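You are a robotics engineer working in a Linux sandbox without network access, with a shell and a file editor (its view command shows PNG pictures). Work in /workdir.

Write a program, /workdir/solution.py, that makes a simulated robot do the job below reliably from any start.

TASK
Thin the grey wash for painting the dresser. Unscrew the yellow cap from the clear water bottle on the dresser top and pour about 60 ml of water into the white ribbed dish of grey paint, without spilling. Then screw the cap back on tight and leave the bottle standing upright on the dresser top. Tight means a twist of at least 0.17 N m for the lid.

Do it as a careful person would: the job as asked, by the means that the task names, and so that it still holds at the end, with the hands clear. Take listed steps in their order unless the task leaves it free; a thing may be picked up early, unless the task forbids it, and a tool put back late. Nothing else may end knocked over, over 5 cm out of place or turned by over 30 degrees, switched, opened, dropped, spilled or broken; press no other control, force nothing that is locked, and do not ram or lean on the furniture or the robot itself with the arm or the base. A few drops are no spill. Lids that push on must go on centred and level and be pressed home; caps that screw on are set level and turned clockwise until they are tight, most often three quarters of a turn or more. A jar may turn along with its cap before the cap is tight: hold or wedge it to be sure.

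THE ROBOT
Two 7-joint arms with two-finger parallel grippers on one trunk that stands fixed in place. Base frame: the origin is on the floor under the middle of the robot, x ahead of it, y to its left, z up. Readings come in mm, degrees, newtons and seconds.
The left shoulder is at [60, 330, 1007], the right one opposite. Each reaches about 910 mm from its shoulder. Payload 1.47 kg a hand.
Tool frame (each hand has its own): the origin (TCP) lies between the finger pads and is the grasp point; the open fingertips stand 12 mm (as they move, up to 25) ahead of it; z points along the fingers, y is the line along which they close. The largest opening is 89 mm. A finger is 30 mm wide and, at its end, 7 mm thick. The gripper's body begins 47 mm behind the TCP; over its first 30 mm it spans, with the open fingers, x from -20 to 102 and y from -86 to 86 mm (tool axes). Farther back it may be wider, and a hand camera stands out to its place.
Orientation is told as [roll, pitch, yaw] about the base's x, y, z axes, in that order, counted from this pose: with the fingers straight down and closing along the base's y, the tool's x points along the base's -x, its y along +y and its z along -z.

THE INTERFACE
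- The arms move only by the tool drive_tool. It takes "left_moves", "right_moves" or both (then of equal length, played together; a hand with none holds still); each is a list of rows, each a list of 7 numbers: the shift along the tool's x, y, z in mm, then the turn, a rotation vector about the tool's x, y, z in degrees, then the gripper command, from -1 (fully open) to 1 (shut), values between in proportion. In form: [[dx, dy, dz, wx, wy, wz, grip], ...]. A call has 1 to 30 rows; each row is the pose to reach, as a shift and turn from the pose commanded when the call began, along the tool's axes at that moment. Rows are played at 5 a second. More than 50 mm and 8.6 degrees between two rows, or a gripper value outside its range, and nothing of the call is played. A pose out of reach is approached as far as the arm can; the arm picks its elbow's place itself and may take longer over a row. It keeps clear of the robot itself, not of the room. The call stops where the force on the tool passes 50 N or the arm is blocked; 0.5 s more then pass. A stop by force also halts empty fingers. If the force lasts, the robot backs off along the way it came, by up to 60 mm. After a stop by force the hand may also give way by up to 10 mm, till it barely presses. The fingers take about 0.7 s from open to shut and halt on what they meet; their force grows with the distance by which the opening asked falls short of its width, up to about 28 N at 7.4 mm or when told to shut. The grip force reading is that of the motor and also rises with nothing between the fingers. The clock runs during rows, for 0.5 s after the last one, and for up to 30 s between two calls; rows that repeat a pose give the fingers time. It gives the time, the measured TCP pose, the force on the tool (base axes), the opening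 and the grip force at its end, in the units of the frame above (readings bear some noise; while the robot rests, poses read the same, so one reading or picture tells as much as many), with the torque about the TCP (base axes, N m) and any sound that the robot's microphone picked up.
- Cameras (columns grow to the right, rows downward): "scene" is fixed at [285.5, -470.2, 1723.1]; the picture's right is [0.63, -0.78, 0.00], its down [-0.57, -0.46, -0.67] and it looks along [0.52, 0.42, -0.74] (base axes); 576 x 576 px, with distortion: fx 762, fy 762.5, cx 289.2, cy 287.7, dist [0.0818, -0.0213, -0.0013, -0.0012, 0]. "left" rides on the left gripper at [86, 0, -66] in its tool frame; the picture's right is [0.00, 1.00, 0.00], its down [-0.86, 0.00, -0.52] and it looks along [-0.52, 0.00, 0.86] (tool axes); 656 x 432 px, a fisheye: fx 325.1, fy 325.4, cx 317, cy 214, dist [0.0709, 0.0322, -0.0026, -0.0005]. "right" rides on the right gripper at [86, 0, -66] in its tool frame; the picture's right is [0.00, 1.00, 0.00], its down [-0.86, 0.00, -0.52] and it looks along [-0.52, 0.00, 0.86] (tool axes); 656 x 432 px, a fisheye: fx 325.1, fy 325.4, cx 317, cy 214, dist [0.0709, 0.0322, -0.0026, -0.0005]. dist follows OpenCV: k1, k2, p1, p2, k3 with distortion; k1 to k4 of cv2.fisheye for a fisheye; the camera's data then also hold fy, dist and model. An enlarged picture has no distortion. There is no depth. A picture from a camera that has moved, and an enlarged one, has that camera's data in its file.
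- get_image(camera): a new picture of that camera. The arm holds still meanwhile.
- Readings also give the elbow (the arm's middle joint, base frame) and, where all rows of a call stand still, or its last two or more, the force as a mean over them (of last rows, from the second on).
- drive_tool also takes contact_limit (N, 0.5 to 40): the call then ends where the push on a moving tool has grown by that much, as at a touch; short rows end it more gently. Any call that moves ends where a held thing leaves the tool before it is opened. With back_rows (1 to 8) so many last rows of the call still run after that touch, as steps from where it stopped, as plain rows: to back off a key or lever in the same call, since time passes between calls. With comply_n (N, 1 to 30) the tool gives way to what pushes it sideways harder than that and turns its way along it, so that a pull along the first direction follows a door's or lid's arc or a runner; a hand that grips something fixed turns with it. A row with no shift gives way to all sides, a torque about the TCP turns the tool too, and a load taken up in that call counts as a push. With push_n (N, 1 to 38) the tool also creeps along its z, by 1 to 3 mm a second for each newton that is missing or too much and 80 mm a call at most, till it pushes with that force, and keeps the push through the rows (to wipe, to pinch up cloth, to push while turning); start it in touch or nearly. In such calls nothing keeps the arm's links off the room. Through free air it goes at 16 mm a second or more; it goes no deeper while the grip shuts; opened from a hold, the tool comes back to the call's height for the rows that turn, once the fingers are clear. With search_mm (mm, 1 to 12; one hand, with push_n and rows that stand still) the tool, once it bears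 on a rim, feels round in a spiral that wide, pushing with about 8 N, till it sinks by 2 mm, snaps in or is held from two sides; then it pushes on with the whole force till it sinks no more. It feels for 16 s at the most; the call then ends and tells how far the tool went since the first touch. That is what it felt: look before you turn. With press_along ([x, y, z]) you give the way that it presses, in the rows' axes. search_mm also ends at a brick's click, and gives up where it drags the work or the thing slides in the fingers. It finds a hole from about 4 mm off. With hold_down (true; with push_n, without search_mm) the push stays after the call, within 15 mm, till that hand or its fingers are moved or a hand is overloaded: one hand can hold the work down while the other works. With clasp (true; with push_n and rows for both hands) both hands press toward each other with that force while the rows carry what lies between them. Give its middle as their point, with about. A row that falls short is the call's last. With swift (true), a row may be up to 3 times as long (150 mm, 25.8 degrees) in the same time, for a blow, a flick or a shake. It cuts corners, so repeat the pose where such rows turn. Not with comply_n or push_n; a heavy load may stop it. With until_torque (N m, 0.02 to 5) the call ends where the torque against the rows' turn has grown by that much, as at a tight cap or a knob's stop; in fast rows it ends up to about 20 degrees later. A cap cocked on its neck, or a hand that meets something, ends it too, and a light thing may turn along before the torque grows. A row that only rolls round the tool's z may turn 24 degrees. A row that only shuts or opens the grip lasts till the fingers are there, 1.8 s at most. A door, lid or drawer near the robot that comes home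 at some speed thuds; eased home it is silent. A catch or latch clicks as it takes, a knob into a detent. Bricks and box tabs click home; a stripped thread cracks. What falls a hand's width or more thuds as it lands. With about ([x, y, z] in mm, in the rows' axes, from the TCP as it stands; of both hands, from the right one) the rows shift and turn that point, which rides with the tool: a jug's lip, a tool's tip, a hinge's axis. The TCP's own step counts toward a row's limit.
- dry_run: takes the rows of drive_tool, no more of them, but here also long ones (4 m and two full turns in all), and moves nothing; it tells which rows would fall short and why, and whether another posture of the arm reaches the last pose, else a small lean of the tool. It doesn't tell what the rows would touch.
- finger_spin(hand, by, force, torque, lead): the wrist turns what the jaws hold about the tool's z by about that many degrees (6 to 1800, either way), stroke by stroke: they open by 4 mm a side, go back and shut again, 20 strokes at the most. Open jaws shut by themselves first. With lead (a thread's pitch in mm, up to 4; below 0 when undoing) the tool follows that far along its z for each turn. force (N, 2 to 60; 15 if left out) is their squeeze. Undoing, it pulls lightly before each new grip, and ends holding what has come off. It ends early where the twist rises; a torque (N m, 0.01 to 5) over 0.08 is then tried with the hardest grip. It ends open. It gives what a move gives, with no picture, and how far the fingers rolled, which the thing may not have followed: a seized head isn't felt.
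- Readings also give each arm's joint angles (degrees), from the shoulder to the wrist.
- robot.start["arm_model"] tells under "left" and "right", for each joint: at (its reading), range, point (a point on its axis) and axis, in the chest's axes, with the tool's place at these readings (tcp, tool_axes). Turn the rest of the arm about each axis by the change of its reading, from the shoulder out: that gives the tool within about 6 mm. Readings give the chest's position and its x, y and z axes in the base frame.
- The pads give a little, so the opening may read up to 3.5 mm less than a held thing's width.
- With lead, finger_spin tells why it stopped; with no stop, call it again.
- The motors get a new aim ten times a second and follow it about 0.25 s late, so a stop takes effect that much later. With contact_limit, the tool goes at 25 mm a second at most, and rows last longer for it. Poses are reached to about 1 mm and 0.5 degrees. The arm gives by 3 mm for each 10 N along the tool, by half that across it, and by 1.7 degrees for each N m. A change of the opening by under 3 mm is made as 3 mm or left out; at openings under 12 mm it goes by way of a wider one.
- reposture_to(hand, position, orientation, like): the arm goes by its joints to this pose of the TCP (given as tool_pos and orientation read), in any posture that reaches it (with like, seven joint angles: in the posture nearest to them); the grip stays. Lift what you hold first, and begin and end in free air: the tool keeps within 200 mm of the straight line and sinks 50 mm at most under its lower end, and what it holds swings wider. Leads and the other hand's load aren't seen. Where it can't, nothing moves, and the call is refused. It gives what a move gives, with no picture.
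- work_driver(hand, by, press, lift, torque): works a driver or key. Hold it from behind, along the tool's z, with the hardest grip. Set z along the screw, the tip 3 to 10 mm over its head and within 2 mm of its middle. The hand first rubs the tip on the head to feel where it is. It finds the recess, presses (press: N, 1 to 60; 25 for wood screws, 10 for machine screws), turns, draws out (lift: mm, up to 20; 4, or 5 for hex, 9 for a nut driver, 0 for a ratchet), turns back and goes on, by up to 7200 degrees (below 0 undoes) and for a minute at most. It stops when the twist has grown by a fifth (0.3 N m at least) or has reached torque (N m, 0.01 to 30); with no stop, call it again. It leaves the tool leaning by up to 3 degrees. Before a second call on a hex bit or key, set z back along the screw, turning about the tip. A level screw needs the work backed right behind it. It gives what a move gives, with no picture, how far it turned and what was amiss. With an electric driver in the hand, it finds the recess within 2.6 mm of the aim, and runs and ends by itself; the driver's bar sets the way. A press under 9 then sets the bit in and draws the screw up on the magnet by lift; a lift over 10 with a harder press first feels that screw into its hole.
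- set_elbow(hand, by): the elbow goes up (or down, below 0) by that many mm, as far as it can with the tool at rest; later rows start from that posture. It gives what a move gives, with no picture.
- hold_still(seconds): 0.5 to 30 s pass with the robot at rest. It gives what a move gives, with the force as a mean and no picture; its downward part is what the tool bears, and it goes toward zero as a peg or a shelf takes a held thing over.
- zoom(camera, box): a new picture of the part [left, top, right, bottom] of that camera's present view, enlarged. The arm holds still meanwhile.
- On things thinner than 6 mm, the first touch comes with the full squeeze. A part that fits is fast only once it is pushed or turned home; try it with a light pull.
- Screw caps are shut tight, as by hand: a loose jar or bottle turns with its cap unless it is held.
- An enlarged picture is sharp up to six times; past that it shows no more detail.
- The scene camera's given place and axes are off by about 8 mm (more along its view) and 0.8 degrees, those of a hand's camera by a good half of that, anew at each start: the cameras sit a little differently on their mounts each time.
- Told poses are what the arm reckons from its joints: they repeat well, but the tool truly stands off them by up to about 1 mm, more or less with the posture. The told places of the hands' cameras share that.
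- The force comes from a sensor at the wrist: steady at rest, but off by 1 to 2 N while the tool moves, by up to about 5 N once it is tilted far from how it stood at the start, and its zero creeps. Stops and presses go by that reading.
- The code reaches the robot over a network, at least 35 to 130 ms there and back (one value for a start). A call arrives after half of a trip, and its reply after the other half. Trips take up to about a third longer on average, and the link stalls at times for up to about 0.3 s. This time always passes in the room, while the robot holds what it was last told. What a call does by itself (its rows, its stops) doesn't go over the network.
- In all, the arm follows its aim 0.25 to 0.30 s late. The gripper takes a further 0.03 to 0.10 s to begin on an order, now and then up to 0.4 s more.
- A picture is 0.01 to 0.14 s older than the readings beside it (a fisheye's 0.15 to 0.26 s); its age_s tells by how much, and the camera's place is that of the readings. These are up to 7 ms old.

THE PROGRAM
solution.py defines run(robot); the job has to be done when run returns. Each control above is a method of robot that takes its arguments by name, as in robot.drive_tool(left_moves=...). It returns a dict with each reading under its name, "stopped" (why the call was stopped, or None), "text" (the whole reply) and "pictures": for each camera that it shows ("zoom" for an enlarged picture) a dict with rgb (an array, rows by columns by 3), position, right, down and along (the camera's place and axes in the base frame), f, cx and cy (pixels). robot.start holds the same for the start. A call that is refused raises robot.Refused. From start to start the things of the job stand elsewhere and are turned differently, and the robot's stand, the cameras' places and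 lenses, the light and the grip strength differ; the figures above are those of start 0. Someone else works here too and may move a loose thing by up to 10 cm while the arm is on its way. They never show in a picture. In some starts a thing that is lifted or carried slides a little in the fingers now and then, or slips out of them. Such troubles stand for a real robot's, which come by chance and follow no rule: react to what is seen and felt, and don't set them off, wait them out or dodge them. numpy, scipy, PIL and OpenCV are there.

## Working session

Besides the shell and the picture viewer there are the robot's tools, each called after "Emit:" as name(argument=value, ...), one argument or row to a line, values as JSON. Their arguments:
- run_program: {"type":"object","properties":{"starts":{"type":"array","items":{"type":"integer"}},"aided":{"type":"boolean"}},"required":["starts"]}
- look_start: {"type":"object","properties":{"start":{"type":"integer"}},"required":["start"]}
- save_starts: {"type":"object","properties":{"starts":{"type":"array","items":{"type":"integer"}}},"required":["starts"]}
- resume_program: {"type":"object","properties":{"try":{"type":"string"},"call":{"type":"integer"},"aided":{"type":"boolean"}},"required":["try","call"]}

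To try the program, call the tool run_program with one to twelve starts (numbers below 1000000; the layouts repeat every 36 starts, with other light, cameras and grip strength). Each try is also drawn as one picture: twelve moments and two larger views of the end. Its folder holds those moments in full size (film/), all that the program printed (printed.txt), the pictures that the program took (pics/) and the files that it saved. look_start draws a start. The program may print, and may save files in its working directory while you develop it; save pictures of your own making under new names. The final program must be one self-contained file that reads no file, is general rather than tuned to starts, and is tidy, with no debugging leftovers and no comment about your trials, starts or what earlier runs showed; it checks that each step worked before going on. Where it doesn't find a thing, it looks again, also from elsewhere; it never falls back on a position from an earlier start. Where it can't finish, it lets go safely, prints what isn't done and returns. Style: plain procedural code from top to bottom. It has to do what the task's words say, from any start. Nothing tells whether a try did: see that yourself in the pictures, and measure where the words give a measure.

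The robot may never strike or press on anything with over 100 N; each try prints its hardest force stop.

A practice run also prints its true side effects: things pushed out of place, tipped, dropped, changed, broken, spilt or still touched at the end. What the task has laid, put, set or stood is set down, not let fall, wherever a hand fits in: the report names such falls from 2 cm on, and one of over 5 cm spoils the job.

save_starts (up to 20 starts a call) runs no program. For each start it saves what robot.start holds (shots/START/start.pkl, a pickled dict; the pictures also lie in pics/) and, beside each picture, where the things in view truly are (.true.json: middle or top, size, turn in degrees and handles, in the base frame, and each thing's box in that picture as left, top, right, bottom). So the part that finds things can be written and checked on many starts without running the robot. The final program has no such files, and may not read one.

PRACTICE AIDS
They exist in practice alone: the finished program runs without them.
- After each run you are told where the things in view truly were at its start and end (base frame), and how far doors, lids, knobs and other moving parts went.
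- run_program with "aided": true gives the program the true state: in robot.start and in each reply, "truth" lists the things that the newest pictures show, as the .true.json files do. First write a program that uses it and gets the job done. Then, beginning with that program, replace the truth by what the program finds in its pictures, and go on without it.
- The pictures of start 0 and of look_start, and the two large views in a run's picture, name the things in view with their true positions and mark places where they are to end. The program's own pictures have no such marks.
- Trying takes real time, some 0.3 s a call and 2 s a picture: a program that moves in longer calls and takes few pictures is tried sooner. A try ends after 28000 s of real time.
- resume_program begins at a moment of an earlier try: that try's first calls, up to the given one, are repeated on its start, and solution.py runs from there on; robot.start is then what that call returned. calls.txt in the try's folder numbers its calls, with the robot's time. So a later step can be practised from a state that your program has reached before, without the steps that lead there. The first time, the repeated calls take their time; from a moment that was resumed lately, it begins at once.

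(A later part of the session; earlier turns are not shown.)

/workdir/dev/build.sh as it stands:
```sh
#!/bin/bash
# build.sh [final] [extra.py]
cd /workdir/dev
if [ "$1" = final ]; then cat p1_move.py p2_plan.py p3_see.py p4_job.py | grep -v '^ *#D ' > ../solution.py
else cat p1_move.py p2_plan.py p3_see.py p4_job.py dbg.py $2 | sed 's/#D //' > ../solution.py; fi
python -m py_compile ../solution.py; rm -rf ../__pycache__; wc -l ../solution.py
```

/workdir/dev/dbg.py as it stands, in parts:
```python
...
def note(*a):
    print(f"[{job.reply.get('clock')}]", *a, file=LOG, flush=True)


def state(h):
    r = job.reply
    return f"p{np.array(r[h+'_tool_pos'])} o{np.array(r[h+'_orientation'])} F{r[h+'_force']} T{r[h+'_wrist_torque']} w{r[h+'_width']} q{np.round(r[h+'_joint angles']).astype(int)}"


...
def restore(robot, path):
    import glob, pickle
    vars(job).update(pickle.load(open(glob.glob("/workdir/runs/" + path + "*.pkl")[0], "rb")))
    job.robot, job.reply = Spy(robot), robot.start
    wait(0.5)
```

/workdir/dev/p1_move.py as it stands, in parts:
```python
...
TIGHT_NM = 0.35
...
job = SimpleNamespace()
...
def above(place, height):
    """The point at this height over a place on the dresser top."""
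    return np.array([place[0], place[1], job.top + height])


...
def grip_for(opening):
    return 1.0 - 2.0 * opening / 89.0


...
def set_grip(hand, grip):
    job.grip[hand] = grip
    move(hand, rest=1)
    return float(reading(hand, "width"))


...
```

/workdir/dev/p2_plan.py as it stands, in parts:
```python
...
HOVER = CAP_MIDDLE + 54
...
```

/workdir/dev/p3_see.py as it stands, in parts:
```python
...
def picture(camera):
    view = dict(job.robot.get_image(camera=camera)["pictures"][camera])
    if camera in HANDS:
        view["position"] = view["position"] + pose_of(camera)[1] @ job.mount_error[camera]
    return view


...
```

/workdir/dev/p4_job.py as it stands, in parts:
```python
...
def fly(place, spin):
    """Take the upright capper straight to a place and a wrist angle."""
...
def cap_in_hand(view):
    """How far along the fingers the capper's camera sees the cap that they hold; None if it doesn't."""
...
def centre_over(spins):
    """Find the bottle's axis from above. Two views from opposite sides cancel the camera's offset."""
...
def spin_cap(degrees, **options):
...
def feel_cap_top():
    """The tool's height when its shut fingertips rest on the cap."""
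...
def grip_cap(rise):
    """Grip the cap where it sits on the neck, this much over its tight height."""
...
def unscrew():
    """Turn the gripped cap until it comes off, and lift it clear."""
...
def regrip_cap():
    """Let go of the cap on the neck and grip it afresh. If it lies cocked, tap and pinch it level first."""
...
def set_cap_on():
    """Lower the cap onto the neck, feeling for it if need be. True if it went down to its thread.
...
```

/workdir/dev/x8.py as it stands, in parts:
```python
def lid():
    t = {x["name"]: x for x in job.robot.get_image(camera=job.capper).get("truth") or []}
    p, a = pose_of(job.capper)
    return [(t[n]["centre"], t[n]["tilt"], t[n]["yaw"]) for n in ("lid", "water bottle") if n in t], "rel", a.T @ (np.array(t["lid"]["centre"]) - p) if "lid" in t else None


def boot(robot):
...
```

```bash
cd /workdir/dev; diff p4_v4.txt p4_job.py; echo ------; cat xb.py; echo ------; cat x8.py; echo -----; cat dbg.py
```

```text
329a330,356
> def rise_to_hover():
>     """Lift the capper straight off the neck. A search leaves it aimed aside, so take its pose anew."""
>     move(job.capper, above(job.aim[job.capper][0], HOVER), step=10, rest=2)
>     resync(job.capper)
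> 
> 
> def regrip_cap():
>     """Let go of the cap on the neck and grip it afresh. If it lies cocked, tap and pinch it level first."""
>     hand = job.capper
>     job.capped = True
>     for spin in (-60, -150, -105, -15, None):
>         set_grip(hand, grip_for(54))
>         rise_to_hover()
>         #D note("   lid", lid() if "lid" in globals() else "")
>         if spin is None or feel_cap_top() - job.tight_top < THREAD_TRAVEL + 1.5:
>             break
>         fly(above(job.neck, HOVER), spin)
>         grip_cap(THREAD_TRAVEL)
>     centre_over((30, -150))
>     grip_cap(THREAD_TRAVEL)
> 
> 
> def over_seat():
>     """How far the capper is over the height at which a well gripped cap rests on its thread."""
>     return job.aim[job.capper][0][2] - job.top - CAP_GRIP_HEIGHT - THREAD_TRAVEL
> 
> 
331c358,361
<     """Lower the cap onto the neck, feeling for it if need be. True if it went down to its thread."""
---
>     """Lower the cap onto the neck, feeling for it if need be. True if it went down to its thread.
> 
>     If the cap has slid far up in the fingers, their tips meet the bottle first, and it is let go there.
>     """
336,350c366,381
<     slide = None if seen is None or job.cap_seen is None else seen - job.cap_seen
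<     seat = above(job.neck, CAP_GRIP_HEIGHT + THREAD_TRAVEL)
<     expected = seat + (slide or 0.0) * UP
<     settle(hand, expected + 22 * UP, job.aim[hand][1])
<     move(hand, expected - 9 * UP, step=2, contact_limit=3.0)
<     #D note("cap slide", slide, "touch", job.aim[hand][0] - seat, reading(hand, "force"))
<     on_rim = slide is None or job.aim[hand][0][2] > expected[2] + 2.5
<     if on_rim:
<         move(hand, push_n=8.0, search_mm=5.0, rest=1)
<         #D note("   searched", job.aim[hand][0] - seat, reading(hand, "width"), tail()[:120])
<     height = job.aim[hand][0][2]
<     if height > expected[2] + 3.5 or not holds_cap():
<         move(hand, above(job.aim[hand][0], HOVER), step=10, rest=2)
<         resync(hand)
<         return False
---
>     slide = 0.0 if seen is None or job.cap_seen is None else seen - job.cap_seen
>     #D job.neck = job.neck + getattr(job, "spoil", 0); slide += getattr(job, "fake", 0)
>     settle(hand, above(job.neck, CAP_GRIP_HEIGHT + 27 + max(slide, 0.0)), job.aim[hand][1])
>     lower(hand, CAP_GRIP_HEIGHT - FINGERTIP_ROOM)
>     #D note("cap slide", slide, "touch", over_seat(), reading(hand, "force"))
>     if abs(over_seat()) > 1.2 or abs(slide) > 3:
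>         for _ in range(2):
>             if over_seat() > -FINGERTIP_ROOM:
>                 move(hand, push_n=8.0, search_mm=4.0, rest=1)
>                 #D note("   searched", over_seat(), job.aim[hand][0][:2] - job.neck, reading(hand, "width"), tail()[:120])
>             if over_seat() < max(slide, -FINGERTIP_ROOM) + 3.2 and holds_cap():
>                 break
>         else:
>             rise_to_hover()
>             return False
>         regrip_cap()
352,357d382
<     if on_rim or abs(height - seat[2]) > 1.2:
<         set_grip(hand, grip_for(50))
<         move(hand, above(job.aim[hand][0], HOVER), step=15, rest=2)
<         resync(hand)
<         centre_over((30, -150))
<         grip_cap(THREAD_TRAVEL)
------

def lid():
    t = {x["name"]: x for x in job.robot.get_image(camera=job.capper).get("truth") or []}
    p, a = pose_of(job.capper)
    return [(t[n]["centre"], t[n]["tilt"], t[n]["yaw"]) for n in ("lid", "water bottle") if n in t], "rel", a.T @ (np.array(t["lid"]["centre"]) - p) if "lid" in t else None


def boot(robot):
    job.robot, job.reply, job.top = Spy(robot), robot.start, DRESSER_HEIGHT
    job.reply = robot.hold_still(seconds=0.5)
    job.aim = {hand: pose_of(hand) for hand in HANDS}
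    job.grip = {hand: SHUT for hand in HANDS}
    job.tilt = job.slid = 0
    job.capped = False
    job.mount_error = {hand: np.zeros(3) for hand in HANDS}
    job.shoulder = {hand: np.array([60, SIDE[hand] * 330, 1007.]) for hand in HANDS}
    job.capper = hand = min(HANDS, key=lambda h: job.aim[h][1][2, 2]); job.holder = OTHER[hand]
    job.bottle = job.aim[job.holder][0][:2]
    return hand
------

def lid():
    t = {x["name"]: x for x in job.robot.get_image(camera=job.capper).get("truth") or []}
    p, a = pose_of(job.capper)
    return [(t[n]["centre"], t[n]["tilt"], t[n]["yaw"]) for n in ("lid", "water bottle") if n in t], "rel", a.T @ (np.array(t["lid"]["centre"]) - p) if "lid" in t else None


def boot(robot):
    job.robot, job.reply, job.top = Spy(robot), robot.start, DRESSER_HEIGHT
    job.reply = robot.hold_still(seconds=0.5)
    job.aim = {hand: pose_of(hand) for hand in HANDS}
    job.grip = {hand: SHUT for hand in HANDS}
    job.tilt = job.slid = 0
    job.capped = False
    job.mount_error = {hand: np.zeros(3) for hand in HANDS}
    job.shoulder = {hand: np.array([60, SIDE[hand] * 330, 1007.]) for hand in HANDS}
    job.capper = hand = min(HANDS, key=lambda h: job.aim[h][1][2, 2]); job.holder = OTHER[hand]
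    job.bottle = job.aim[job.holder][0][:2]
    return hand


def run(robot):
    hand = boot(robot)
    job.neck = np.array([489.9, -10.7]); job.tight_top = 863 + 231.0
    axes = job.aim[hand][1]
    for k, width in enumerate((3, 4, 5, 3, 4, 5, 3, 4, 5, 5, 5, 5)):
        move(hand, push_n=8.0, search_mm=float(width), rest=1)
        now = lid()
        print(width, round(job.reply["clock"]), state(hand)[:75], now[0][0], now[2], tail()[40:110])
        if now[0][0][1] > 8:
            job.capped = True
            regrip_cap()
            print("regripped", lid())
            job.capped = False
        move(hand, above(job.aim[hand][0], 235), step=10, rest=2)
        resync(hand)
        settle(hand, above(job.neck + 0.6 * np.array([np.cos(k * 2), np.sin(k * 2)]), 230), axes)
        lower(hand, 185)
        print("    touch", job.aim[hand][0][2] - 863 - 206.7)
-----


np.set_printoptions(precision=1, suppress=True, linewidth=220)
LOG = open("log.txt", "w")


def note(*a):
    print(f"[{job.reply.get('clock')}]", *a, file=LOG, flush=True)


def state(h):
    r = job.reply
    return f"p{np.array(r[h+'_tool_pos'])} o{np.array(r[h+'_orientation'])} F{r[h+'_force']} T{r[h+'_wrist_torque']} w{r[h+'_width']} q{np.round(r[h+'_joint angles']).astype(int)}"


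def tail():
    return " | ".join(l for l in job.reply["text"].split("\n") if not l.startswith(("left_", "right_", "chest", "clock")) and "joints allow" not in l)


class Spy:
    def __init__(self, robot):
        self.robot, self.start, self.Refused, self.n = robot, robot.start, robot.Refused, 0
        self.rel, self.at = {}, {}

    def __getattr__(self, name):
        def call(**k):
            r = getattr(self.robot, name)(**k)
            self.n += 1
            if r.get("stopped"):
                note("  STOP", self.n, name, r["stopped"][:110])
            for l in r["text"].split("\n"):
                if "sound" in l.lower() or "short" in l.lower() or "heard" in l.lower():
                    note("  TEXT", self.n, l[:160])
            if name != "get_image" and r.get("truth") and hasattr(job, "holder"):
                t = {x["name"]: x for x in r["truth"]}
                for n, h, lo in (("water bottle", job.holder, 20), ("lid", job.capper, 5)):
                    if n in t and r[h + "_width"] > 10 and job.grip[h] > 0.9 and k.get(h + "_moves", [[1]])[-1][-1] > 0.9:
                        A = axes_of(r[h + "_orientation"])
                        rel = np.append(A.T @ (np.array(t[n]["centre"]) - r[h + "_tool_pos"]), t[n]["tilt"] - (job.tilt if lo == 20 else 0))
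                        old = self.rel.get(n)
                        if old is None and lo == 20 and "mount" not in self.at:
                            self.at["mount"] = note("  first grip", rel)
                        if old is not None and np.abs(rel - old).max() > 2.2:
                            note("  TRUE SLIDE", self.n, name, n, old, "->", rel, "w", r[h + "_width"], "z", round(r[h + "_tool_pos"][2] - 863))
                        if old is None or np.abs(rel - old).max() > 2.2:
                            self.rel[n] = rel
                    elif job.grip[h] < 0.9:
                        self.rel.pop(n, None)
                for n in ("paint dish", "paint brush") + (("water bottle",) if job.grip[job.holder] < -0.9 else ()):
                    if n in t:
                        if n in self.at and flat_distance(self.at[n], t[n]["centre"]) > 4:
                            note("  TRUE MOVED", self.n, n, self.at[n], t[n]["centre"], "tcp", r[job.holder + "_tool_pos"])
                        self.at[n] = t[n]["centre"]
                if job.grip[job.holder] > -0.9:
                    self.at.pop("water bottle", None)
            if name == "get_image":
                t = {x["name"]: x for x in r.get("truth") or []}
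                print("   pic", self.n, k["camera"], *[f"{n[:7]} {t[n]['centre']} t{t[n]['tilt']}" for n in ("water bottle", "lid", "paint dish") if n in t], file=LOG, flush=True)
            return r
        return call


def debug_start(robot):
    job.robot = Spy(robot)


def snapshot():
    for h in HANDS:
        note(h, state(h))
    for c in ("left", "right", "scene"):
        picture(c)


_run = run


def run(robot):
    try:
        _run(robot)
    except Exception as e:
        import traceback
        note("EXC", repr(e), [f.name for f in traceback.extract_tb(e.__traceback__)][2:])
        print("EXC", repr(e))
        job.reply = robot.hold_still(seconds=1)
        snapshot()


def _keep(name):
    inner = globals()[name]

    def outer():
        import pickle
        pickle.dump({k: v for k, v in vars(job).items() if k not in ("robot", "reply")}, open(f"{name}_{job.robot.n}.pkl", "wb"))
        return inner()
    globals()[name] = outer


for _name in ("bring_to_work", "pour", "recap"):
    _keep(_name)


def restore(robot, path):
    import glob, pickle
    vars(job).update(pickle.load(open(glob.glob("/workdir/runs/" + path + "*.pkl")[0], "rb")))
    job.robot, job.reply = Spy(robot), robot.start
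    wait(0.5)
```

```bash
cd /workdir/dev; cat p1_move.py; ls ../runs | tail -60
```

```text
"""Thin the grey wash: uncap the water bottle, pour 60 ml into the dish, cap the bottle again.

One hand (the holder) takes the bottle from the side and pours by rolling its wrist; the other
(the capper) works the cap from above. The amount is read from the level in the dish.
Lengths are in mm and angles in degrees. A pose is a pair (position, axes as columns).
"""
import warnings
from contextlib import suppress
from types import SimpleNamespace

import cv2
import numpy as np
from scipy import ndimage
from scipy.optimize import least_squares
from scipy.spatial.transform import Rotation

WANTED_ML = 60.0
ENOUGH_ML = 58.5
TIGHT_NM = 0.35

DRESSER_HEIGHT = 863.0
DRESSER_DEPTH = 455.0
BOTTLE_RADIUS = 32.0
BOTTLE_HEIGHT = 203.0
MOUTH_RADIUS = 11.0
GRIP_HEIGHT = 110.0
SHOULDER_WIDTH = 56.5
CAP_MIDDLE = 199.5
CAP_GRIP_HEIGHT = 203.5
RING_MIDDLE = 189.0
DISH_RADIUS = 50.0
DISH_HEIGHT = 50.0
DISH_INNER_RADIUS = 44.0
ML_PER_MM = 6.0
SHADOW_DEPTH = 0.9
CHECK_TILT = 56.0
ML_PER_DEGREE = 22.0
DIP_ML = 4.0
THREAD_LEAD = 3.0
THREAD_TRAVEL = 3.2
FINGERTIP_ROOM = 10.5

HANDS = ("left", "right")
SIDE = {"left": 1, "right": -1}
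OTHER = {"left": "right", "right": "left"}
OPEN, SHUT = -1.0, 1.0
UP = np.array([0.0, 0.0, 1.0])
FINGERS_DOWN = np.diag([-1.0, 1.0, -1.0])

job = SimpleNamespace()


class Trouble(Exception):
    """A step did not work and cannot be put right."""


class Slipped(Exception):
    """The tilted bottle slid in the fingers, and now stands upright in a fresh grip."""


# ---------------------------------------------------------------- poses and moves

def turn(axis, degrees):
    return Rotation.from_rotvec(np.multiply.outer(np.radians(degrees), axis)).as_matrix()


def axes_of(orientation):
    return Rotation.from_euler("xyz", orientation, degrees=True).as_matrix() @ FINGERS_DOWN


def turn_between(first, second):
    """Rotation vector from one set of axes to another, in the first one's axes."""
    return np.degrees(Rotation.from_matrix(first.T @ second).as_rotvec())


def level_axes(heading):
    """Fingers level and pointing along the heading, with the camera on top."""
    return turn(UP, heading) @ np.array([[0.0, 0, 1], [0, -1, 0], [1, 0, 0]])


def down_axes(yaw):
    return turn(UP, yaw) @ FINGERS_DOWN


def heading_of(axes):
    return float(np.degrees(np.arctan2(axes[1, 2], axes[0, 2])))


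def above(place, height):
    """The point at this height over a place on the dresser top."""
    return np.array([place[0], place[1], job.top + height])


def flat_distance(a, b):
    return float(np.hypot(a[0] - b[0], a[1] - b[1]))


def grip_for(opening):
    return 1.0 - 2.0 * opening / 89.0


def reading(hand, name):
    return np.array(job.reply[f"{hand}_{name}"], float)


def pose_of(hand):
    return reading(hand, "tool_pos"), axes_of(reading(hand, "orientation"))


def resync(hand):
    job.aim[hand] = pose_of(hand)


def line(start, end, step=30.0, swing=7.0):
    """Evenly spaced poses from one pose (left out) to another."""
    spin = turn_between(start[1], end[1])
    count = int(max(1, np.ceil(np.linalg.norm(end[0] - start[0]) / step), np.ceil(np.linalg.norm(spin) / swing)))
    return [(start[0] + (end[0] - start[0]) * share, start[1] @ turn(spin, share))
            for share in np.arange(1, count + 1) / count]


def through(hand, poses):
    """A path from where the hand is through these poses, with steps put in where they lie far apart."""
    return [pose for start, end in zip([job.aim[hand]] + poses, poses) for pose in line(start, end, 26.0, 8.2)]


def follow(paths, **options):
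    """Drive each hand through its list of poses. Returns why the robot stopped, or None."""
    length = max(len(poses) for poses in paths.values())
    for first in range(0, length, 30):
        moves, ends = {}, {}
        for hand, poses in paths.items():
            position, axes = job.aim[hand]
            part = (poses + poses[-1:] * (length - len(poses)))[first:first + 30]
            moves[hand + "_moves"] = [[*(axes.T @ (p - position)).tolist(), *turn_between(axes, a).tolist(),
                                       float(job.grip[hand])] for p, a in part]
            ends[hand] = part[-1]
        job.reply = job.robot.drive_tool(**moves, **options)
        job.aim.update(ends)
        stopped = "out of reach" if "out of reach" in job.reply["text"] else job.reply["stopped"]
        if stopped or "push_n" in options:
            for hand in paths:
                resync(hand)
        if stopped:
            return stopped
    return None


def move(hand, position=None, axes=None, step=30.0, swing=7.0, rest=0, **options):
    start = job.aim[hand]
    end = (start[0] if position is None else np.array(position, float), start[1] if axes is None else axes)
    return follow({hand: line(start, end, step, swing) + [end] * rest}, **options)


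def arrived(hand):
    (position, axes), aim = pose_of(hand), job.aim[hand]
    return np.linalg.norm(position - aim[0]) < 6 and np.linalg.norm(turn_between(axes, aim[1])) < 4


def travel(hand, poses):
    """Follow a path through free air, and check that the hand got to its end."""
    stopped = follow({hand: poses})
    if stopped:
        raise Trouble(f"the {hand} hand was stopped on its way ({stopped})")
    if not arrived(hand):
        raise Trouble(f"the {hand} hand did not reach its place")


def go(hand, position=None, axes=None, step=30.0, swing=7.0):
    start = job.aim[hand]
    end = (start[0] if position is None else np.array(position, float), start[1] if axes is None else axes)
    travel(hand, line(start, end, step, swing))


def settle(hand, position, axes):
    """Go to a pose in free air and take out what error remains."""
    go(hand, position, axes)
    for _ in range(2):
        wait(0.5)
        now, now_axes = pose_of(hand)
        if np.linalg.norm(now - position) < 0.5 and np.linalg.norm(turn_between(now_axes, axes)) < 0.35:
            return
        resync(hand)
        go(hand, position, axes)


def set_grip(hand, grip):
    job.grip[hand] = grip
    move(hand, rest=1)
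    return float(reading(hand, "width"))


def wait(seconds):
    job.reply = job.robot.hold_still(seconds=seconds)


def load_on(hand):
    """The weight that the hand bears at rest."""
    wait(0.6)
    return float(-reading(hand, "mean force")[2])


def reposture(hand, position, axes, joints):
    with warnings.catch_warnings():
        warnings.simplefilter("ignore")
        orientation = Rotation.from_matrix(axes @ FINGERS_DOWN).as_euler("xyz", degrees=True)
    job.reply = job.robot.reposture_to(hand=hand, position=[float(v) for v in position],
                                       orientation=orientation.tolist(), like=[float(v) for v in joints])
    job.aim[hand] = (np.array(position, float), axes)
    if job.reply["stopped"] or np.linalg.norm(pose_of(hand)[0] - position) > 6:
        resync(hand)
        raise Trouble(f"the {hand} arm could not change its posture")


026_start106
026_start107
026_start75
026_start78
026_start79
026_start81
026_start84
026_start94
026_start97
027_start79
028_start108
028_start109
028_start110
028_start111
028_start112
028_start113
028_start114
028_start115
028_start116
028_start117
028_start118
028_start119
029_start112
030_start120
030_start121
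030_start122
030_start123
030_start124
030_start125
030_start126
030_start127
030_start128
030_start129
030_start130
030_start131
031_start132
031_start133
031_start134
031_start135
031_start136
031_start137
031_start138
031_start139
031_start140
031_start141
031_start142
031_start143
032_start139
033_start134
034_start139
035_start139
036_start139
037_start139
038_start139
039_start139
040_start139
041_start112
042_start112
043_start112
044_start139
```

```bash
cd /workdir/runs/042_start112; sed -n '440,462p' calls.txt | cut -c1-200; tail -30 log.txt | cut -c1-250; cat printed.txt | cut -c1-250 | tail -30
```

```text
440 678.4 s get_image
441 681.7 s drive_tool
442 684.9 s drive_tool
443 686.0 s hold_still
444 686.1 s get_image
445 687.0 s drive_tool
446 688.1 s hold_still
447 688.9 s drive_tool
448 690.0 s hold_still
449 692.6 s drive_tool
450 693.7 s drive_tool
451 695.0 s drive_tool
452 696.6 s drive_tool
453 697.4 s drive_tool
454 698.9 s drive_tool
455 700.1 s drive_tool
456 701.4 s drive_tool
457 702.2 s drive_tool
458 703.6 s drive_tool
459 704.4 s drive_tool
460 705.9 s drive_tool
461 707.2 s drive_tool
462 708.4 s drive_tool
[802.9] yellow [(array([5.6, 2. , 0. ]), 0.25), (array([-2.8, 18.2,  0. ]), 1.23)]
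   pic 297 left water b [553.0, 112.0, 965.0] t1 lid [554.0, 108.0, 1108.0] t32 paint d [582.0, -20.0, 888.0] t0
[810.6] yellow [(array([0.3, 0.1, 0. ]), 0.27), (array([ 10.8, -16.2,   0. ]), 1.27)]
[810.6] neck [554.  112.7] half [2.6 1.  0. ] from tcp [2.9 1.1]
[810.6] yellow [(array([ -2. ,   2.9, -50.4]), 0.22), (array([-2.7, -2.6,  2.8]), 1.05)]
[812.6]   STOP 300 drive_tool stopped in row 4 (left hand): the force on the tool changed by as much as was asked; the commanded pose now li
[814.1] down at 27.699192260391726 31.5
[814.1]   STOP 301 drive_tool stopped in row 3 (left hand): the force on the tool changed by as much as was asked; the commanded pose now li
[815.2] down at 27.49919226039168 31.5
[815.2] cap slide -0.8991922603917715 touch [ 0.4 -0.8 19.4] [ 0.5 -0.4  0.3]
[815.2]   STOP 302 drive_tool stopped in row 2 (left hand): it sank and bears again, or is held from two sides; the commanded pose is now th
[819.8]    searched [-0.2 -2.9  6.4] 31.5 the left tool went since the first touch: [-0.4, -2.3, -12.4] | stopped in row 2 (left hand): it sank and bears again, o
[837.0]    searched [ 5.1 -4.   6.8] 31.5 the left tool went since the first touch: [5.3, -0.6, 0.3]
   pic 305 left water b [553.0, 112.0, 965.0] t2 lid [565.0, 110.0, 1102.0] t31 paint d [582.0, -20.0, 888.0] t0
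[838.8] === TEST (0, 0) 0
   pic 309 left water b [553.0, 112.0, 965.0] t2 lid [548.0, 116.0, 1107.0] t32 paint d [582.0, -20.0, 888.0] t0
[846.4] yellow [(array([6.7, 3.5, 0. ]), 0.3), (array([-0.8, 19.1,  0. ]), 1.29)]
   pic 313 left water b [553.0, 112.0, 965.0] t2 lid [553.0, 107.0, 1107.0] t32 paint d [582.0, -20.0, 888.0] t0
[854.1] yellow [(array([1.6, 1.3, 0. ]), 0.31), (array([ 13. , -16.1,   0. ]), 1.43)]
[854.1] neck [555.2 114. ] half [2.5 1.1 0. ] from tcp [4.2 2.4]
[854.1] yellow [(array([ -0.3,   5.4, -48.4]), 0.22), (array([-2.9, -2.6,  2.9]), 1.07)]
[858.9]   STOP 319 drive_tool stopped in row 8 (left hand): the force on the tool changed by as much as was asked; the commanded pose now li
[861.1] down at 19.190162806676312 31.5
[861.1]   STOP 320 drive_tool stopped in row 3 (left hand): the force on the tool changed by as much as was asked; the commanded pose now li
[862.2] down at 19.190162806676312 31.5
[862.2] cap slide -4.890162806676344 touch [-0.7 -0.2  7.1] [-0.1 -0.3  1. ]
[862.2]   TRUE SLIDE 321 drive_tool water bottle [-8.2  0.6  2.4  0. ] -> [-8.4  1.1  0.7  3. ] w 58.9 z 110
[879.5]    searched [ 4.3 -1.   6.7] 31.5 the left tool went since the first touch: [4.9, -0.3, 0.1]
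[896.3]    searched [0.7 5.1 6.9] 31.5 the left tool went since the first touch: [-3.6, 5.8, 0.2]
   pic 324 left water b [553.0, 112.0, 965.0] t3 lid [562.0, 122.0, 1100.0] t32 paint d [582.0, -20.0, 888.0] t0
(0, 0) 0 True 316 ([([552.0, 113.0, 1066.0], 0, 141.0), ([552.0, 113.0, 965.0], 0, -135.0)], 'rel', array([0.5, 0.4, 3.4]))
(2.5, 0) 0 True 387 ([([552.0, 114.0, 1066.0], 0, 140.0), ([552.0, 114.0, 965.0], 0, -135.0)], 'rel', array([0.4, 0.3, 3.9]))
(0, 2.5) 0 True 453 ([([553.0, 114.0, 1066.0], 0, 140.0), ([552.0, 113.0, 965.0], 0, -135.0)], 'rel', array([0.3, 1.3, 4. ]))
(-3, 3) 0 True 516 ([([552.0, 113.0, 1066.0], 0, 140.0), ([551.0, 113.0, 965.0], 0, -135.0)], 'rel', array([0.6, 1.1, 3.3]))
(3, -3) 0 True 584 ([([552.0, 114.0, 1066.0], 0, 140.0), ([552.0, 113.0, 965.0], 1, -135.0)], 'rel', array([0.3, 0.6, 3.8]))
(0, 0) -4 False 646 ([([553.0, 117.0, 1108.0], 1, 139.0), ([551.0, 112.0, 965.0], 1, -135.0)], 'rel', array([-0.1,  0.7,  3.8]))
(0, 0) 0 True 669 ([([553.0, 113.0, 1066.0], 0, 140.0), ([552.0, 113.0, 965.0], 0, -135.0)], 'rel', array([-0.5,  0.8,  3.6]))
(0, -2.5) 4 False 736 ([([556.0, 109.0, 1107.0], 31, 143.0), ([552.0, 112.0, 965.0], 0, -135.0)], 'rel', array([-4.7,  0.2,  9.2]))
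(0, 0) 0 False 795 ([([561.0, 109.0, 1102.0], 32, 143.0), ([553.0, 112.0, 965.0], 1, -135.0)], 'rel', array([-5. ,  0.4,  9.2]))
(0, 3.5) 4 False 839 ([([565.0, 110.0, 1102.0], 31, 143.0), ([553.0, 112.0, 965.0], 2, -135.0)], 'rel', array([-4.6,  0.6,  9.6]))
(0, 0) 0 False 898 ([([562.0, 122.0, 1100.0], 32, 143.0), ([553.0, 112.0, 965.0], 3, -135.0)], 'rel', array([-5.3,  0.6,  9.7]))
```

```bash
cd /workdir/dev; cat xb.py > x8.py; cat >> x8.py <<'EOF'


def run(robot):
    hand = boot(robot)
    job.neck = np.array([553.0, 113.0]) + [0.5, -0.5]; job.tight_top = 863 + 231.0
    print(state(hand)[:90], lid())
    job.grip[hand] = grip_for(50)
    regrip_cap()
    print("regripped", state(hand)[:90], lid())
    print(spin_cap(720, torque=TIGHT_NM)[:100])
    set_grip(hand, grip_for(50))
    print("rise", feel_cap_top() - job.tight_top, lid())
EOF
./build.sh dbg x8.py
```

```text
1668 ../solution.py
```

Emit:
resume_program(
  try="042_start112",
  call=452,
  aided=true,
)

```text
start 112: the program ran to its end; ended at 775 s after 49 calls; force stops 0; side effects: water is still touched; picture: runs/045_start112/film.png
truly, at the start (base frame, mm): water bottle middle [554.0, 110.0, 964.0], turned -138.0 degrees; paint dish middle [582.0, -20.0, 888.0], turned -28.0 degrees; lid middle [554.0, 110.0, 1063.0], turned -138.0 degrees
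truly, at the end (base frame, mm): water bottle middle [552.0, 112.0, 965.0], turned -135.0 degrees; paint dish middle [582.0, -20.0, 888.0], turned -28.0 degrees; lid middle [553.0, 112.0, 1063.0], turned -132.0 degrees; long drawer middle [692.0, 0.0, 692.0], slid to 0.0 (shut 0.0, open 300.0); paint brush middle [625.0, -300.0, 871.0], turned -90.0 degrees
truly, parts that move: long drawer slides from 0 (shut) to 300 (open) mm: 0 at the start, 0 to 0 on the way, 0 at the end
p[ 553.   111.1 1116.9] o[ -0.4   0.  -53.9] F[0.1, -0.3, -0.5] T[0.05, 0.02, -0.02] w49.9 ([([555.0, 109.0, 1067.0], 31, 143.0), ([552.0, 113.0, 965.0], 0, -135.0)], 'rel', array([-2.9,  0.7, 49.9]))
regripped p[ 552.5  112.6 1070.3] o[ -0.1   0.1 -53.9] F[-1.1, -1.1, 0.4] T[0.02, 0.05, -0.01] w31.3 ([([553.0, 113.0, 1066.0], 0, 138.0), ([552.0, 113.0, 965.0], 0, -135.0)], 'rel', array([0. , 0.6, 4.3]))
the twist at the wrist rose to the torque asked for
rise 0.20000000000004547 ([([553.0, 112.0, 1063.0], 0, -132.0), ([552.0, 112.0, 965.0], 0, -135.0)], 'rel', array([ 0.6,  0.4, 43. ]))
```

```bash
cd /workdir/runs/045_start112; grep -v "yellow\|   pic" log.txt | cut -c1-250
```

```text
[697.7]   first grip [-7.5  0.1  1.5  0. ]
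[700.0]    lid ([([555.0, 109.0, 1067.0], 31, 143.0), ([552.0, 113.0, 965.0], 0, -135.0)], 'rel', array([-3. ,  0.7, 49.9]))
[702.4]   STOP 7 drive_tool stopped in row 4 (left hand): the force on the tool changed by as much as was asked; the commanded pose now li
[703.8]   STOP 8 drive_tool stopped in row 3 (left hand): the force on the tool changed by as much as was asked; the commanded pose now li
[705.0] cap top 241.5
[719.0]    lid ([([554.0, 109.0, 1067.0], 29, 141.0), ([552.0, 113.0, 965.0], 0, -135.0)], 'rel', array([-1.5,  3.8, 49.4]))
[721.3]   STOP 21 drive_tool stopped in row 8 (left hand): the force on the tool changed by as much as was asked; the commanded pose now li
[723.4]   STOP 22 drive_tool stopped in row 3 (left hand): the force on the tool changed by as much as was asked; the commanded pose now li
[724.7] cap top 234.1
[739.0] neck [553.  112.5] half [2.6 1.2 0. ] from tcp [1.8 0.8]
[747.1]   STOP 40 finger_spin the twist at the wrist rose to the torque asked for
[765.0] spun 720 0.7000000000000455 p[ 552.6  112.  1067.2] o[ 0.2  0.2 83.4] F[0.4, -0.2, -0.4] T[0.03, 0.06, -0.02] w47.1 q[ 10  13  16  85  -3  83 -70] fingers rolled: 266.0 | strokes: 3 | stopped: the twist at the wrist rose to the torque asked f
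[768.8]   STOP 44 drive_tool stopped in row 9 (left hand): the force on the tool changed by as much as was asked; the commanded pose now li
[771.2]   STOP 45 drive_tool stopped in row 3 (left hand): the force on the tool changed by as much as was asked; the commanded pose now li
[772.3] cap top 231.2
```

```bash
cd /workdir/runs; sed -n '245,275p' 031_start139/calls.txt; for r in 032 034 035 036 037 038 039 040 044; do echo == $r; head -12 ${r}_start139/printed.txt | cut -c1-220; done; grep -h "cap seen" 028_*/log.txt
```

```text
245 323.5 s drive_tool
246 324.8 s drive_tool
247 326.4 s drive_tool
248 327.3 s drive_tool
249 328.4 s hold_still
250 328.6 s get_image
251 329.5 s drive_tool
252 330.3 s drive_tool
253 331.4 s drive_tool
254 332.6 s hold_still
255 334.1 s drive_tool
256 335.5 s drive_tool
257 336.8 s drive_tool
258 338.6 s drive_tool
259 341.6 s drive_tool
260 342.8 s hold_still
261 342.9 s get_image
262 346.2 s drive_tool
263 349.5 s drive_tool
264 350.6 s hold_still
265 350.7 s get_image
266 352.0 s drive_tool
267 353.1 s hold_still
268 354.1 s drive_tool
269 355.3 s hold_still
270 356.3 s drive_tool
271 359.3 s drive_tool
272 376.7 s drive_tool
273 379.4 s drive_tool
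274 381.2 s drive_tool
275 384.7 s drive_tool
== 032
p[ 489.6  -10.1 1070. ] o[ 0.2 -0.1  6.8] F[-0.9, 0.0, 0.8] T[-0.06, -0.15, 0.0] w31.7 q[  16   12   24   86   -5   83 -147] [([493.0, -10.0, 1067.0], 29, 133.0), ([490.0, -11.0, 965.0], 1, -145.0)]
p[ 490.3   -9.9 1070. ] o[-0.2  0.2 66.8] F[-1.1, 0.4, 0.4] T[-0.05, -0.16, 0.0] w47.2 q[ 35  12   2  85  -1  83 150] fingers rolled: 300.0 | strokes: 2 [([492.0, -7.0, 1067.0], 28, -167.0), ([490.0, -11.0, 965.0], 1, -1
p[ 489.8  -10.8 1069.4] o[ -0.4   0.4 126.8] F[-1.0, 0.3, 0.7] T[-0.05, -0.13, -0.01] w47.2 q[30 11  8 86 -2 82 91] fingers rolled: 300.0 | strokes: 3 [([488.0, -8.0, 1067.0], 25, -105.0), ([490.0, -11.0, 965.0], 1, -145
p[ 489.8  -10.7 1069.7] o[   0.     0.2 -173.8] F[-0.9, 0.4, 0.6] T[-0.06, -0.12, -0.01] w47.2 q[25 12 14 86 -3 82 32] fingers rolled: 300.0 | strokes: 3 [([490.0, -11.0, 1066.0], 1, -90.0), ([490.0, -11.0, 965.0], 1, -1
p[ 489.4  -10.9 1066.1] o[   0.3    1.4 -150.9] F[-1.3, 0.6, 0.4] T[-0.08, -0.18, -0.02] w46.7 q[23 10 16 88 -3 80 10] fingers rolled: 249.0 | strokes: 5 | stopped: the twist at the wrist rose to the torque asked for [([
back-turn torque [-0.05, -0.31, -0.31, -0.31, -0.29, -0.31, -0.28, -0.27, -0.25, -0.23] [([490.0, -11.0, 1063.0], 0, 13.0), ([490.0, -11.0, 965.0], 0, -145.0)]
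== 034
p[ 522.1  -69.3 1117.1] o[  0.1   0.3 137.7] F[-0.7, 0.2, 0.4] T[-0.02, -0.1, -0.01] w30.7 q[31 12 -2 77  0 91 72] ([([522.0, -69.0, 1125.0], 0, -94.0), ([490.0, -11.0, 964.0], 0, -145.0)], 'rel', array([-0.2, -0.1, -7.9
p[ 488.9   -9.4 1116.4] o[   0.     0.  -173.1] F[-1.0, 0.3, 0.7] T[-0.03, -0.14, -0.01] w30.7 q[33 13  5 76 -1 91 31] ([([489.0, -10.0, 1126.0], 0, -44.0), ([490.0, -11.0, 964.0], 0, -145.0)], 'rel', array([ 0. ,  0.6, 
p[ 489.4  -10.1 1115.9] o[0.1 0.1 6.7] F[-0.9, 0.4, 0.6] T[-0.05, -0.12, -0.01] w30.1 q[  18   14   22   76   -5   91 -147] ([([490.0, -10.0, 1130.0], 0, 135.0), ([490.0, -11.0, 964.0], 0, -145.0)], 'rel', array([ -0.6, 
== 035
p[ 489.9  -10.9 1057.9] o[-0.1 -0.1  7. ] F[-1.1, 0.1, 0.5] T[-0.04, -0.08, -0.01] w30.7 q[  17   12   22   88   -5   81 -147] ([([490.0, -11.0, 1066.0], 0, 136.0), ([490.0, -11.0, 965.0], 0, -145.0)], 'rel', array([-0.1
p[ 493.2   -9.5 1058.2] o[-0.2  0.2  7.3] F[-9.6, -1.3, 8.6] T[-0.31, 0.13, -0.1] w30.7 q[  17   13   23   86   -5   82 -147] ([([494.0, -10.0, 1066.0], 1, 136.0), ([492.0, -11.0, 965.0], 1, -145.0)], 'rel', array([-0.7,
p[ 491.3   -9.1 1058.1] o[-0.5 -0.2  7.3] F[-0.9, 0.5, 0.5] T[-0.08, -0.12, -0.01] w49.6 q[  17   13   23   87   -6   81 -147] ([([490.0, -10.0, 1066.0], 0, 136.0), ([490.0, -11.0, 965.0], 0, -145.0)], 'rel', array([ 1.4
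p[ 497.1  -11.  1112. ] o[0.  0.  6.9] F[-0.8, 0.3, 0.3] T[-0.04, -0.11, -0.01] w49.6 q[  18   15   23   75   -6   91 -147] ([([490.0, -10.0, 1066.0], 0, 136.0), ([490.0, -11.0, 965.0], 0, -145.0)], 'rel', array([ 6.9,  
== 036
p[ 489.9   -9.9 1058.2] o[-0.5 -0.3  7.1] F[-1.0, 0.3, 0.2] T[-0.05, -0.14, -0.02] w49.6 q[  17   12   23   88   -5   81 -147] ([([490.0, -10.0, 1066.0], 0, 136.0), ([490.0, -11.0, 965.0], 0, -145.0)], 'rel', array([-0.1
p[ 491.8   -9.  1058.4] o[-0.1 -0.1  7.1] F[-1.0, 0.4, 0.2] T[-0.05, -0.13, -0.01] w49.6 q[  17   13   23   87   -5   81 -147] ([([490.0, -10.0, 1066.0], 0, 136.0), ([490.0, -11.0, 965.0], 0, -145.0)], 'rel', array([ 1.9
p[ 492.3   -8.7 1063. ] o[-0.1 -0.1  7.1] F[-0.8, 0.4, 0.3] T[-0.05, -0.12, -0.01] w49.6 q[  17   13   23   86   -5   82 -147] ([([490.0, -10.0, 1066.0], 0, 136.0), ([490.0, -11.0, 965.0], 0, -145.0)], 'rel', array([ 2.4
p[ 492.2   -8.6 1068.4] o[-0.1 -0.1  7.1] F[-0.9, 0.3, 0.3] T[-0.05, -0.12, -0.01] w49.6 q[  17   13   23   85   -5   83 -147] ([([490.0, -10.0, 1066.0], 0, 136.0), ([490.0, -11.0, 965.0], 0, -145.0)], 'rel', array([ 2.4
p[ 492.2   -8.9 1073.1] o[-0.1 -0.1  7.1] F[-0.7, 0.4, 0.3] T[-0.05, -0.09, -0.01] w49.6 q[  17   13   23   84   -5   84 -147] ([([490.0, -10.0, 1066.0], 0, 136.0), ([490.0, -11.0, 965.0], 0, -145.0)], 'rel', array([ 2.3
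p[ 491.9   -8.8 1078.1] o[-0.1 -0.1  7.1] F[-0.8, 0.2, 0.4] T[-0.03, -0.11, -0.01] w49.6 q[  17   13   23   83   -5   84 -147] ([([490.0, -10.0, 1066.0], 0, 136.0), ([490.0, -11.0, 965.0], 0, -145.0)], 'rel', array([ 2.1
== 037
{'text': "clock: 380.3\nleft_tool_pos: [489.6, -9.4, 973.3]\nleft_orientation: [86.1, 89.8, -163.8]\nleft_force: [-1.9, 0.0, 3.5]\nleft_mean force: [-2.01, 0.17, 3.58]\nleft_wrist_torque: [0.34, 0.26, 0.09]\nleft_width: 
p[ 491.3   -8.4 1111.1] o[-0.1 -0.1  7.1] F[-0.9, 0.3, 0.3] T[-0.04, -0.12, -0.01] w49.6 q[  18   14   23   76   -6   90 -147] ([([490.0, -10.0, 1066.0], 0, 136.0), ([490.0, -11.0, 965.0], 0, -145.0)], 'rel', array([ 1.6
== 038
{'text': "clock: 383.8\nleft_tool_pos: [489.6, -9.4, 973.3]\nleft_orientation: [88.0, 90.0, -161.9]\nleft_force: [-1.5, 0.1, 3.1]\nleft_wrist_torque: [0.33, 0.25, 0.05]\nleft_width: 58.9\nleft_finger_force: 28.0\nleft_jo
p[ 486.9   -7.  1113.3] o[ -0.1  -0.2 -87. ] F[-0.7, 0.3, 0.4] T[-0.04, -0.08, -0.01] w49.6 q[ 25  14  15  76  -4  91 -54] ([([490.0, -10.0, 1066.0], 0, 136.0), ([490.0, -11.0, 965.0], 0, -145.0)], 'rel', array([-3. ,  3
== 039
{'text': 'clock: 388.1\nleft_tool_pos: [489.7, -9.4, 973.4]\nleft_orientation: [87.3, 90.0, -162.6]\nleft_force: [-1.3, 0.3, 3.4]\nleft_mean force: [-1.39, 0.25, 3.34]\nleft_wrist_torque: [0.34, 0.21, 0.05]\nleft_width: 
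p[ 481.8   -5.6 1116.1] o[   0.    -0.1 -174.2] F[-0.8, 0.4, 0.5] T[-0.06, -0.11, -0.01] w49.6 q[31 13  8 77 -2 91 33] ([([490.0, -10.0, 1066.0], 0, 136.0), ([490.0, -11.0, 965.0], 0, -145.0)], 'rel', array([ 7.8,  5.2, 
== 040
p[ 489.6  -10.1 1070. ] o[ 0.2 -0.1  6.8 ([([493.0, -10.0, 1067.0], 29, 133.0), ([490.0, -11.0, 965.0], 1, -145.0)], 'rel', array([-3.4, -0.3,  3. ]))
open ([([493.0, -10.0, 1067.0], 28, 133.0), ([490.0, -11.0, 965.0], 1, -145.0)], 'rel', array([-3.4, -0.3,  3. ]))
top 239.20000000000005 ([([493.0, -11.0, 1066.0], 22, 133.0), ([491.0, -12.0, 965.0], 0, -145.0)], 'rel', array([-3.1, -1.8, 40.5]))
top 233.70000000000005 ([([491.0, -11.0, 1066.0], 0, 134.0), ([491.0, -12.0, 965.0], 0, -145.0)], 'rel', array([-0.6, -0.8, 40.4]))
5.0 p[ 490.2  -10.4 1096.8] o[ 0.1 -0.1  6.9] F[-1.1, 0.2, 0.9] T[-0.06, -0.13, -0.0 ([([491.0, -11.0, 1066.0], 0, 134.0), ([491.0, -12.0, 965.0], 0, -145.0)], 'rel', array([-0.7, -0.7, 30.8]))
8.0 p[ 489.6   -9.5 1096.5] o[ 0.2 -0.1  6.9] F[-1.0, 0.3, 1.3] T[-0.06, -0.14, -0.0 ([([491.0, -11.0, 1066.0], 0, 134.0), ([491.0, -12.0, 965.0], 0, -145.0)], 'rel', array([-1.2, -1.8, 30.5]))
12.0 p[ 490.2   -9.9 1096.7] o[ 0.1 -0.1  6.9] F[-1.3, -0.1, 1.6] T[-0.03, -0.13, 0.0 ([([491.0, -11.0, 1066.0], 0, 134.0), ([491.0, -12.0, 965.0], 0, -145.0)], 'rel', array([-0.6, -1.2, 30.7]))
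== 044
3 378 p[ 488.4  -11.9 1058.1] o[ 0.4 -0.9  6.5] F[3.6, 3.2, 8.5] T[-0.05, -0.27,  ([489.0, -12.0, 1066.0], 0, 135.0) [-0.7 -0.1 -7.9] h: [-1.4, -1.3, 0.1]
    touch -11.60000000000008
4 403 p[ 489.7  -10.6 1058. ] o[ 0.2 -1.   6.3] F[0.7, 2.5, 8.0] T[0.03, -0.16, - ([490.0, -11.0, 1066.0], 0, 135.0) [-0.4 -0.4 -8. ] h: [-0.5, -0.3, 0.0]
    touch -11.699999999999989
5 431 p[ 494.3   -8.4 1058.2] o[0.  0.3 9.3] F[-10.5, -0.7, 7.2] T[-0.02, 0.05, 0 ([495.0, -8.0, 1071.0], 1, 138.0) [ -0.7   0.3 -12.8] h: [4.2, 1.7, 0.2]
    touch -11.400000000000034
3 460 p[ 489.1  -12.6 1057.9] o[ 0.4 -0.7  7.5] F[-1.3, 6.2, 7.6] T[0.18, -0.15,  ([491.0, -12.0, 1072.0], 3, 136.0) [ -2.1   0.4 -14.1] h: [-0.4, -1.6, -0.4]
    touch 20.599999999999966
4 489 p[ 491.6  -10.5 1058.4] o[-0.1 -0.2  7. ] F[-3.0, -0.3, 8.0] T[-0.06, -0.13 ([494.0, -10.0, 1072.0], 4, 136.0) [ -2.5   0.2 -13.6] h: [0.3, 0.6, -0.5]
    touch -11.299999999999898
5 518 p[ 494.3   -7.3 1058.8] o[0.2 0.  7.8] F[-10.0, -0.2, 8.4] T[-0.05, 0.0, 0. ([497.0, -7.0, 1072.0], 4, 136.0) [ -2.7  -0.  -13.2] h: [4.1, 2.3, 0.3]
    touch -11.400000000000034
[111.0] cap seen 1.9169975219882502
[127.3] cap seen 4.606057605882739
[122.2] cap seen 1.8391034065168839
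[122.7] cap seen 0.8438095805497454
[85.6] cap seen 5.662062451830067
[111.8] cap seen 4.275932986242623
[129.4] cap seen 10.055716952571132
[116.5] cap seen 5.642823236165569
[91.4] cap seen 5.373694131570602
[121.7] cap seen 6.112409805487147
[90.2] cap seen 5.1728837192585075
[112.6] cap seen 7.702668501614639
```

```bash
cd /workdir/dev; cat xb.py > x8.py; cat >> x8.py <<'EOF'


def run(robot):
    hand = boot(robot)
    if job.bottle[1] < 50:
        job.tight_top = 863 + 231.0
        job.cap_seen = cap_in_hand(picture(hand)) - (lid()[2][2] - 3.9)
        tests = [((0, 0), 0)] * 4
    else:
        restore(robot, "028_start112/recap")
        tests = [((3, 0), 0), ((0, -2.5), 4), ((-2.5, 2.5), 0), ((0, 3.5), -4), ((-4, 0), 0), ((2.5, -2.5), 0)]
    for spoil, fake in tests:
        job.spoil, job.fake = np.array(spoil, float), fake
        note("=== TEST", spoil, fake, lid())
        ok = False
        for _ in range(3):
            ok = set_cap_on()
            print(spoil, fake, ok, round(job.reply["clock"]), lid())
            job.spoil, job.fake = 0, 0
            if ok:
                break
        if not ok:
            return
        stopped = spin_cap(720, torque=TIGHT_NM) or spin_cap(720, torque=TIGHT_NM)
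        set_grip(hand, grip_for(50))
        print("   ", stopped[:50], "rise", round(feel_cap_top() - job.tight_top, 1), lid())
        centre_over((-55, 125))
        grip_cap(0)
        unscrew()
        fly(above(job.neck + [30, -60], HOVER), -100)
EOF
./build.sh dbg x8.py
```

```text
1686 ../solution.py
```

Emit:
resume_program(
  try="031_start139",
  call=257,
  aided=true,
)

```text
start 139: the program crashed; ended at 565 s after 86 calls; force stops 0; side effects: water/cap is still touched; picture: runs/046_start139/film.png
truly, at the start (base frame, mm): water bottle middle [546.0, 252.0, 964.0], turned -123.0 degrees; paint dish middle [563.0, 108.0, 888.0], turned 95.0 degrees; lid middle [546.0, 252.0, 1063.0], turned -123.0 degrees
truly, at the end (base frame, mm): water bottle middle [489.0, -10.0, 1030.0], turned 26.0 degrees; paint dish middle [564.0, 108.0, 888.0], turned 95.0 degrees; lid middle [489.0, -10.0, 1128.0], turned 49.0 degrees; paint brush middle [560.0, -189.0, 871.0], turned -90.0 degrees; long drawer middle [592.0, 0.0, 692.0], slid to 0.0 (shut 0.0, open 300.0)
truly, parts that move: left small drawer slides from 0 (shut) to 300 (open) mm: 0 at the start, 0 to 0 on the way, 0 at the end; long drawer slides from 0 (shut) to 300 (open) mm: 0 at the start, 0 to 0 on the way, 0 at the end
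(0, 0) 0 True 394 ([([490.0, -11.0, 1066.0], 0, 135.0), ([490.0, -11.0, 965.0], 0, -145.0)], 'rel', array([-1. ,  0.1,  3.7]))
     rise -0.4 ([([491.0, -12.0, 1063.0], 0, 134.0), ([491.0, -12.0, 964.0], 0, 111.0)], 'rel', array([ 1. ,  0.9, 43.5]))
Traceback (most recent call last):
  File "solution.py", line 1673, in run
    ok = set_cap_on()
  File "solution.py", line 1187, in set_cap_on
    seen = cap_in_hand(centre_over((30, -150)))
                       ~~~~~~~~~~~^^^^^^^^^^^^
  File "solution.py", line 1081, in centre_over
    raise Trouble("the neck of the bottle is not to be seen")
<run_path>.Trouble: the neck of the bottle is not to be seen
```

Emit:
resume_program(
  try="028_start112",
  call=211,
  aided=true,
)

```text
start 112: the program ran to its end; ended at 1155 s after 422 calls; force stops 0; side effects: water is still touched; water/cap is still touched; picture: runs/047_start112/film.png
truly, at the start (base frame, mm): water bottle middle [554.0, 110.0, 964.0], turned -138.0 degrees; paint dish middle [582.0, -20.0, 888.0], turned -28.0 degrees; lid middle [554.0, 110.0, 1063.0], turned -138.0 degrees
truly, at the end (base frame, mm): water bottle middle [550.0, 112.0, 965.0], turned -135.0 degrees; paint dish middle [582.0, -20.0, 888.0], turned -28.0 degrees; lid middle [581.0, 53.0, 1114.0], turned 119.0 degrees; long drawer middle [692.0, 0.0, 692.0], slid to 0.0 (shut 0.0, open 300.0); paint brush middle [625.0, -300.0, 871.0], turned -90.0 degrees
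truly, parts that move: long drawer slides from 0 (shut) to 300 (open) mm: 0 at the start, 0 to 0 on the way, 0 at the end
(3, 0) 0 True 321 ([([553.0, 112.0, 1066.0], 0, 141.0), ([553.0, 112.0, 964.0], 0, -134.0)], 'rel', array([ 0.4, -0.1,  3.2]))
    the twist at the wrist rose to the torque asked fo rise 0.0 ([([553.0, 112.0, 1063.0], 0, -130.0), ([553.0, 112.0, 964.0], 0, -134.0)], 'rel', array([-0.4,  0.2, 43.3]))
(0, -2.5) 4 True 468 ([([554.0, 112.0, 1066.0], 0, 146.0), ([554.0, 112.0, 965.0], 0, -134.0)], 'rel', array([1. , 1.1, 3.9]))
    the twist at the wrist rose to the torque asked fo rise 0.0 ([([553.0, 112.0, 1063.0], 0, -124.0), ([553.0, 112.0, 965.0], 0, -134.0)], 'rel', array([ 0.1,  0.9, 43.5]))
(-2.5, 2.5) 0 True 626 ([([553.0, 111.0, 1066.0], 0, 152.0), ([553.0, 111.0, 965.0], 0, -135.0)], 'rel', array([-0.5,  0. ,  3.9]))
    the twist at the wrist rose to the torque asked fo rise 0.1 ([([553.0, 111.0, 1063.0], 0, -119.0), ([553.0, 111.0, 964.0], 0, -135.0)], 'rel', array([ 0.7, -0.6, 42.7]))
(0, 3.5) -4 False 754 ([([543.0, 124.0, 1106.0], 1, 150.0), ([553.0, 111.0, 964.0], 0, -135.0)], 'rel', array([1.6, 0.6, 4.3]))
(0, 3.5) -4 True 816 ([([552.0, 112.0, 1066.0], 0, 156.0), ([552.0, 112.0, 965.0], 0, -135.0)], 'rel', array([0.6, 0.9, 3.7]))
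    the twist at the wrist rose to the torque asked fo rise -0.1 ([([552.0, 112.0, 1063.0], 0, -115.0), ([552.0, 112.0, 965.0], 0, -135.0)], 'rel', array([-0.3,  0.2, 43.2]))
(-4, 0) 0 True 947 ([([551.0, 112.0, 1066.0], 0, 161.0), ([551.0, 112.0, 965.0], 0, -135.0)], 'rel', array([0.8, 0.8, 3.6]))
    the twist at the wrist rose to the torque asked fo rise 0.0 ([([551.0, 112.0, 1063.0], 0, -109.0), ([551.0, 112.0, 965.0], 0, -135.0)], 'rel', array([-0.4, -0.1, 43.8]))
(2.5, -2.5) 0 True 1084 ([([550.0, 113.0, 1066.0], 0, 168.0), ([550.0, 113.0, 965.0], 0, -135.0)], 'rel', array([0.9, 0.2, 3.6]))
    the twist at the wrist rose to the torque asked fo rise 0.1 ([([550.0, 112.0, 1063.0], 0, -103.0), ([550.0, 112.0, 965.0], 0, -135.0)], 'rel', array([ 0.3, -0.2, 43.1]))
```

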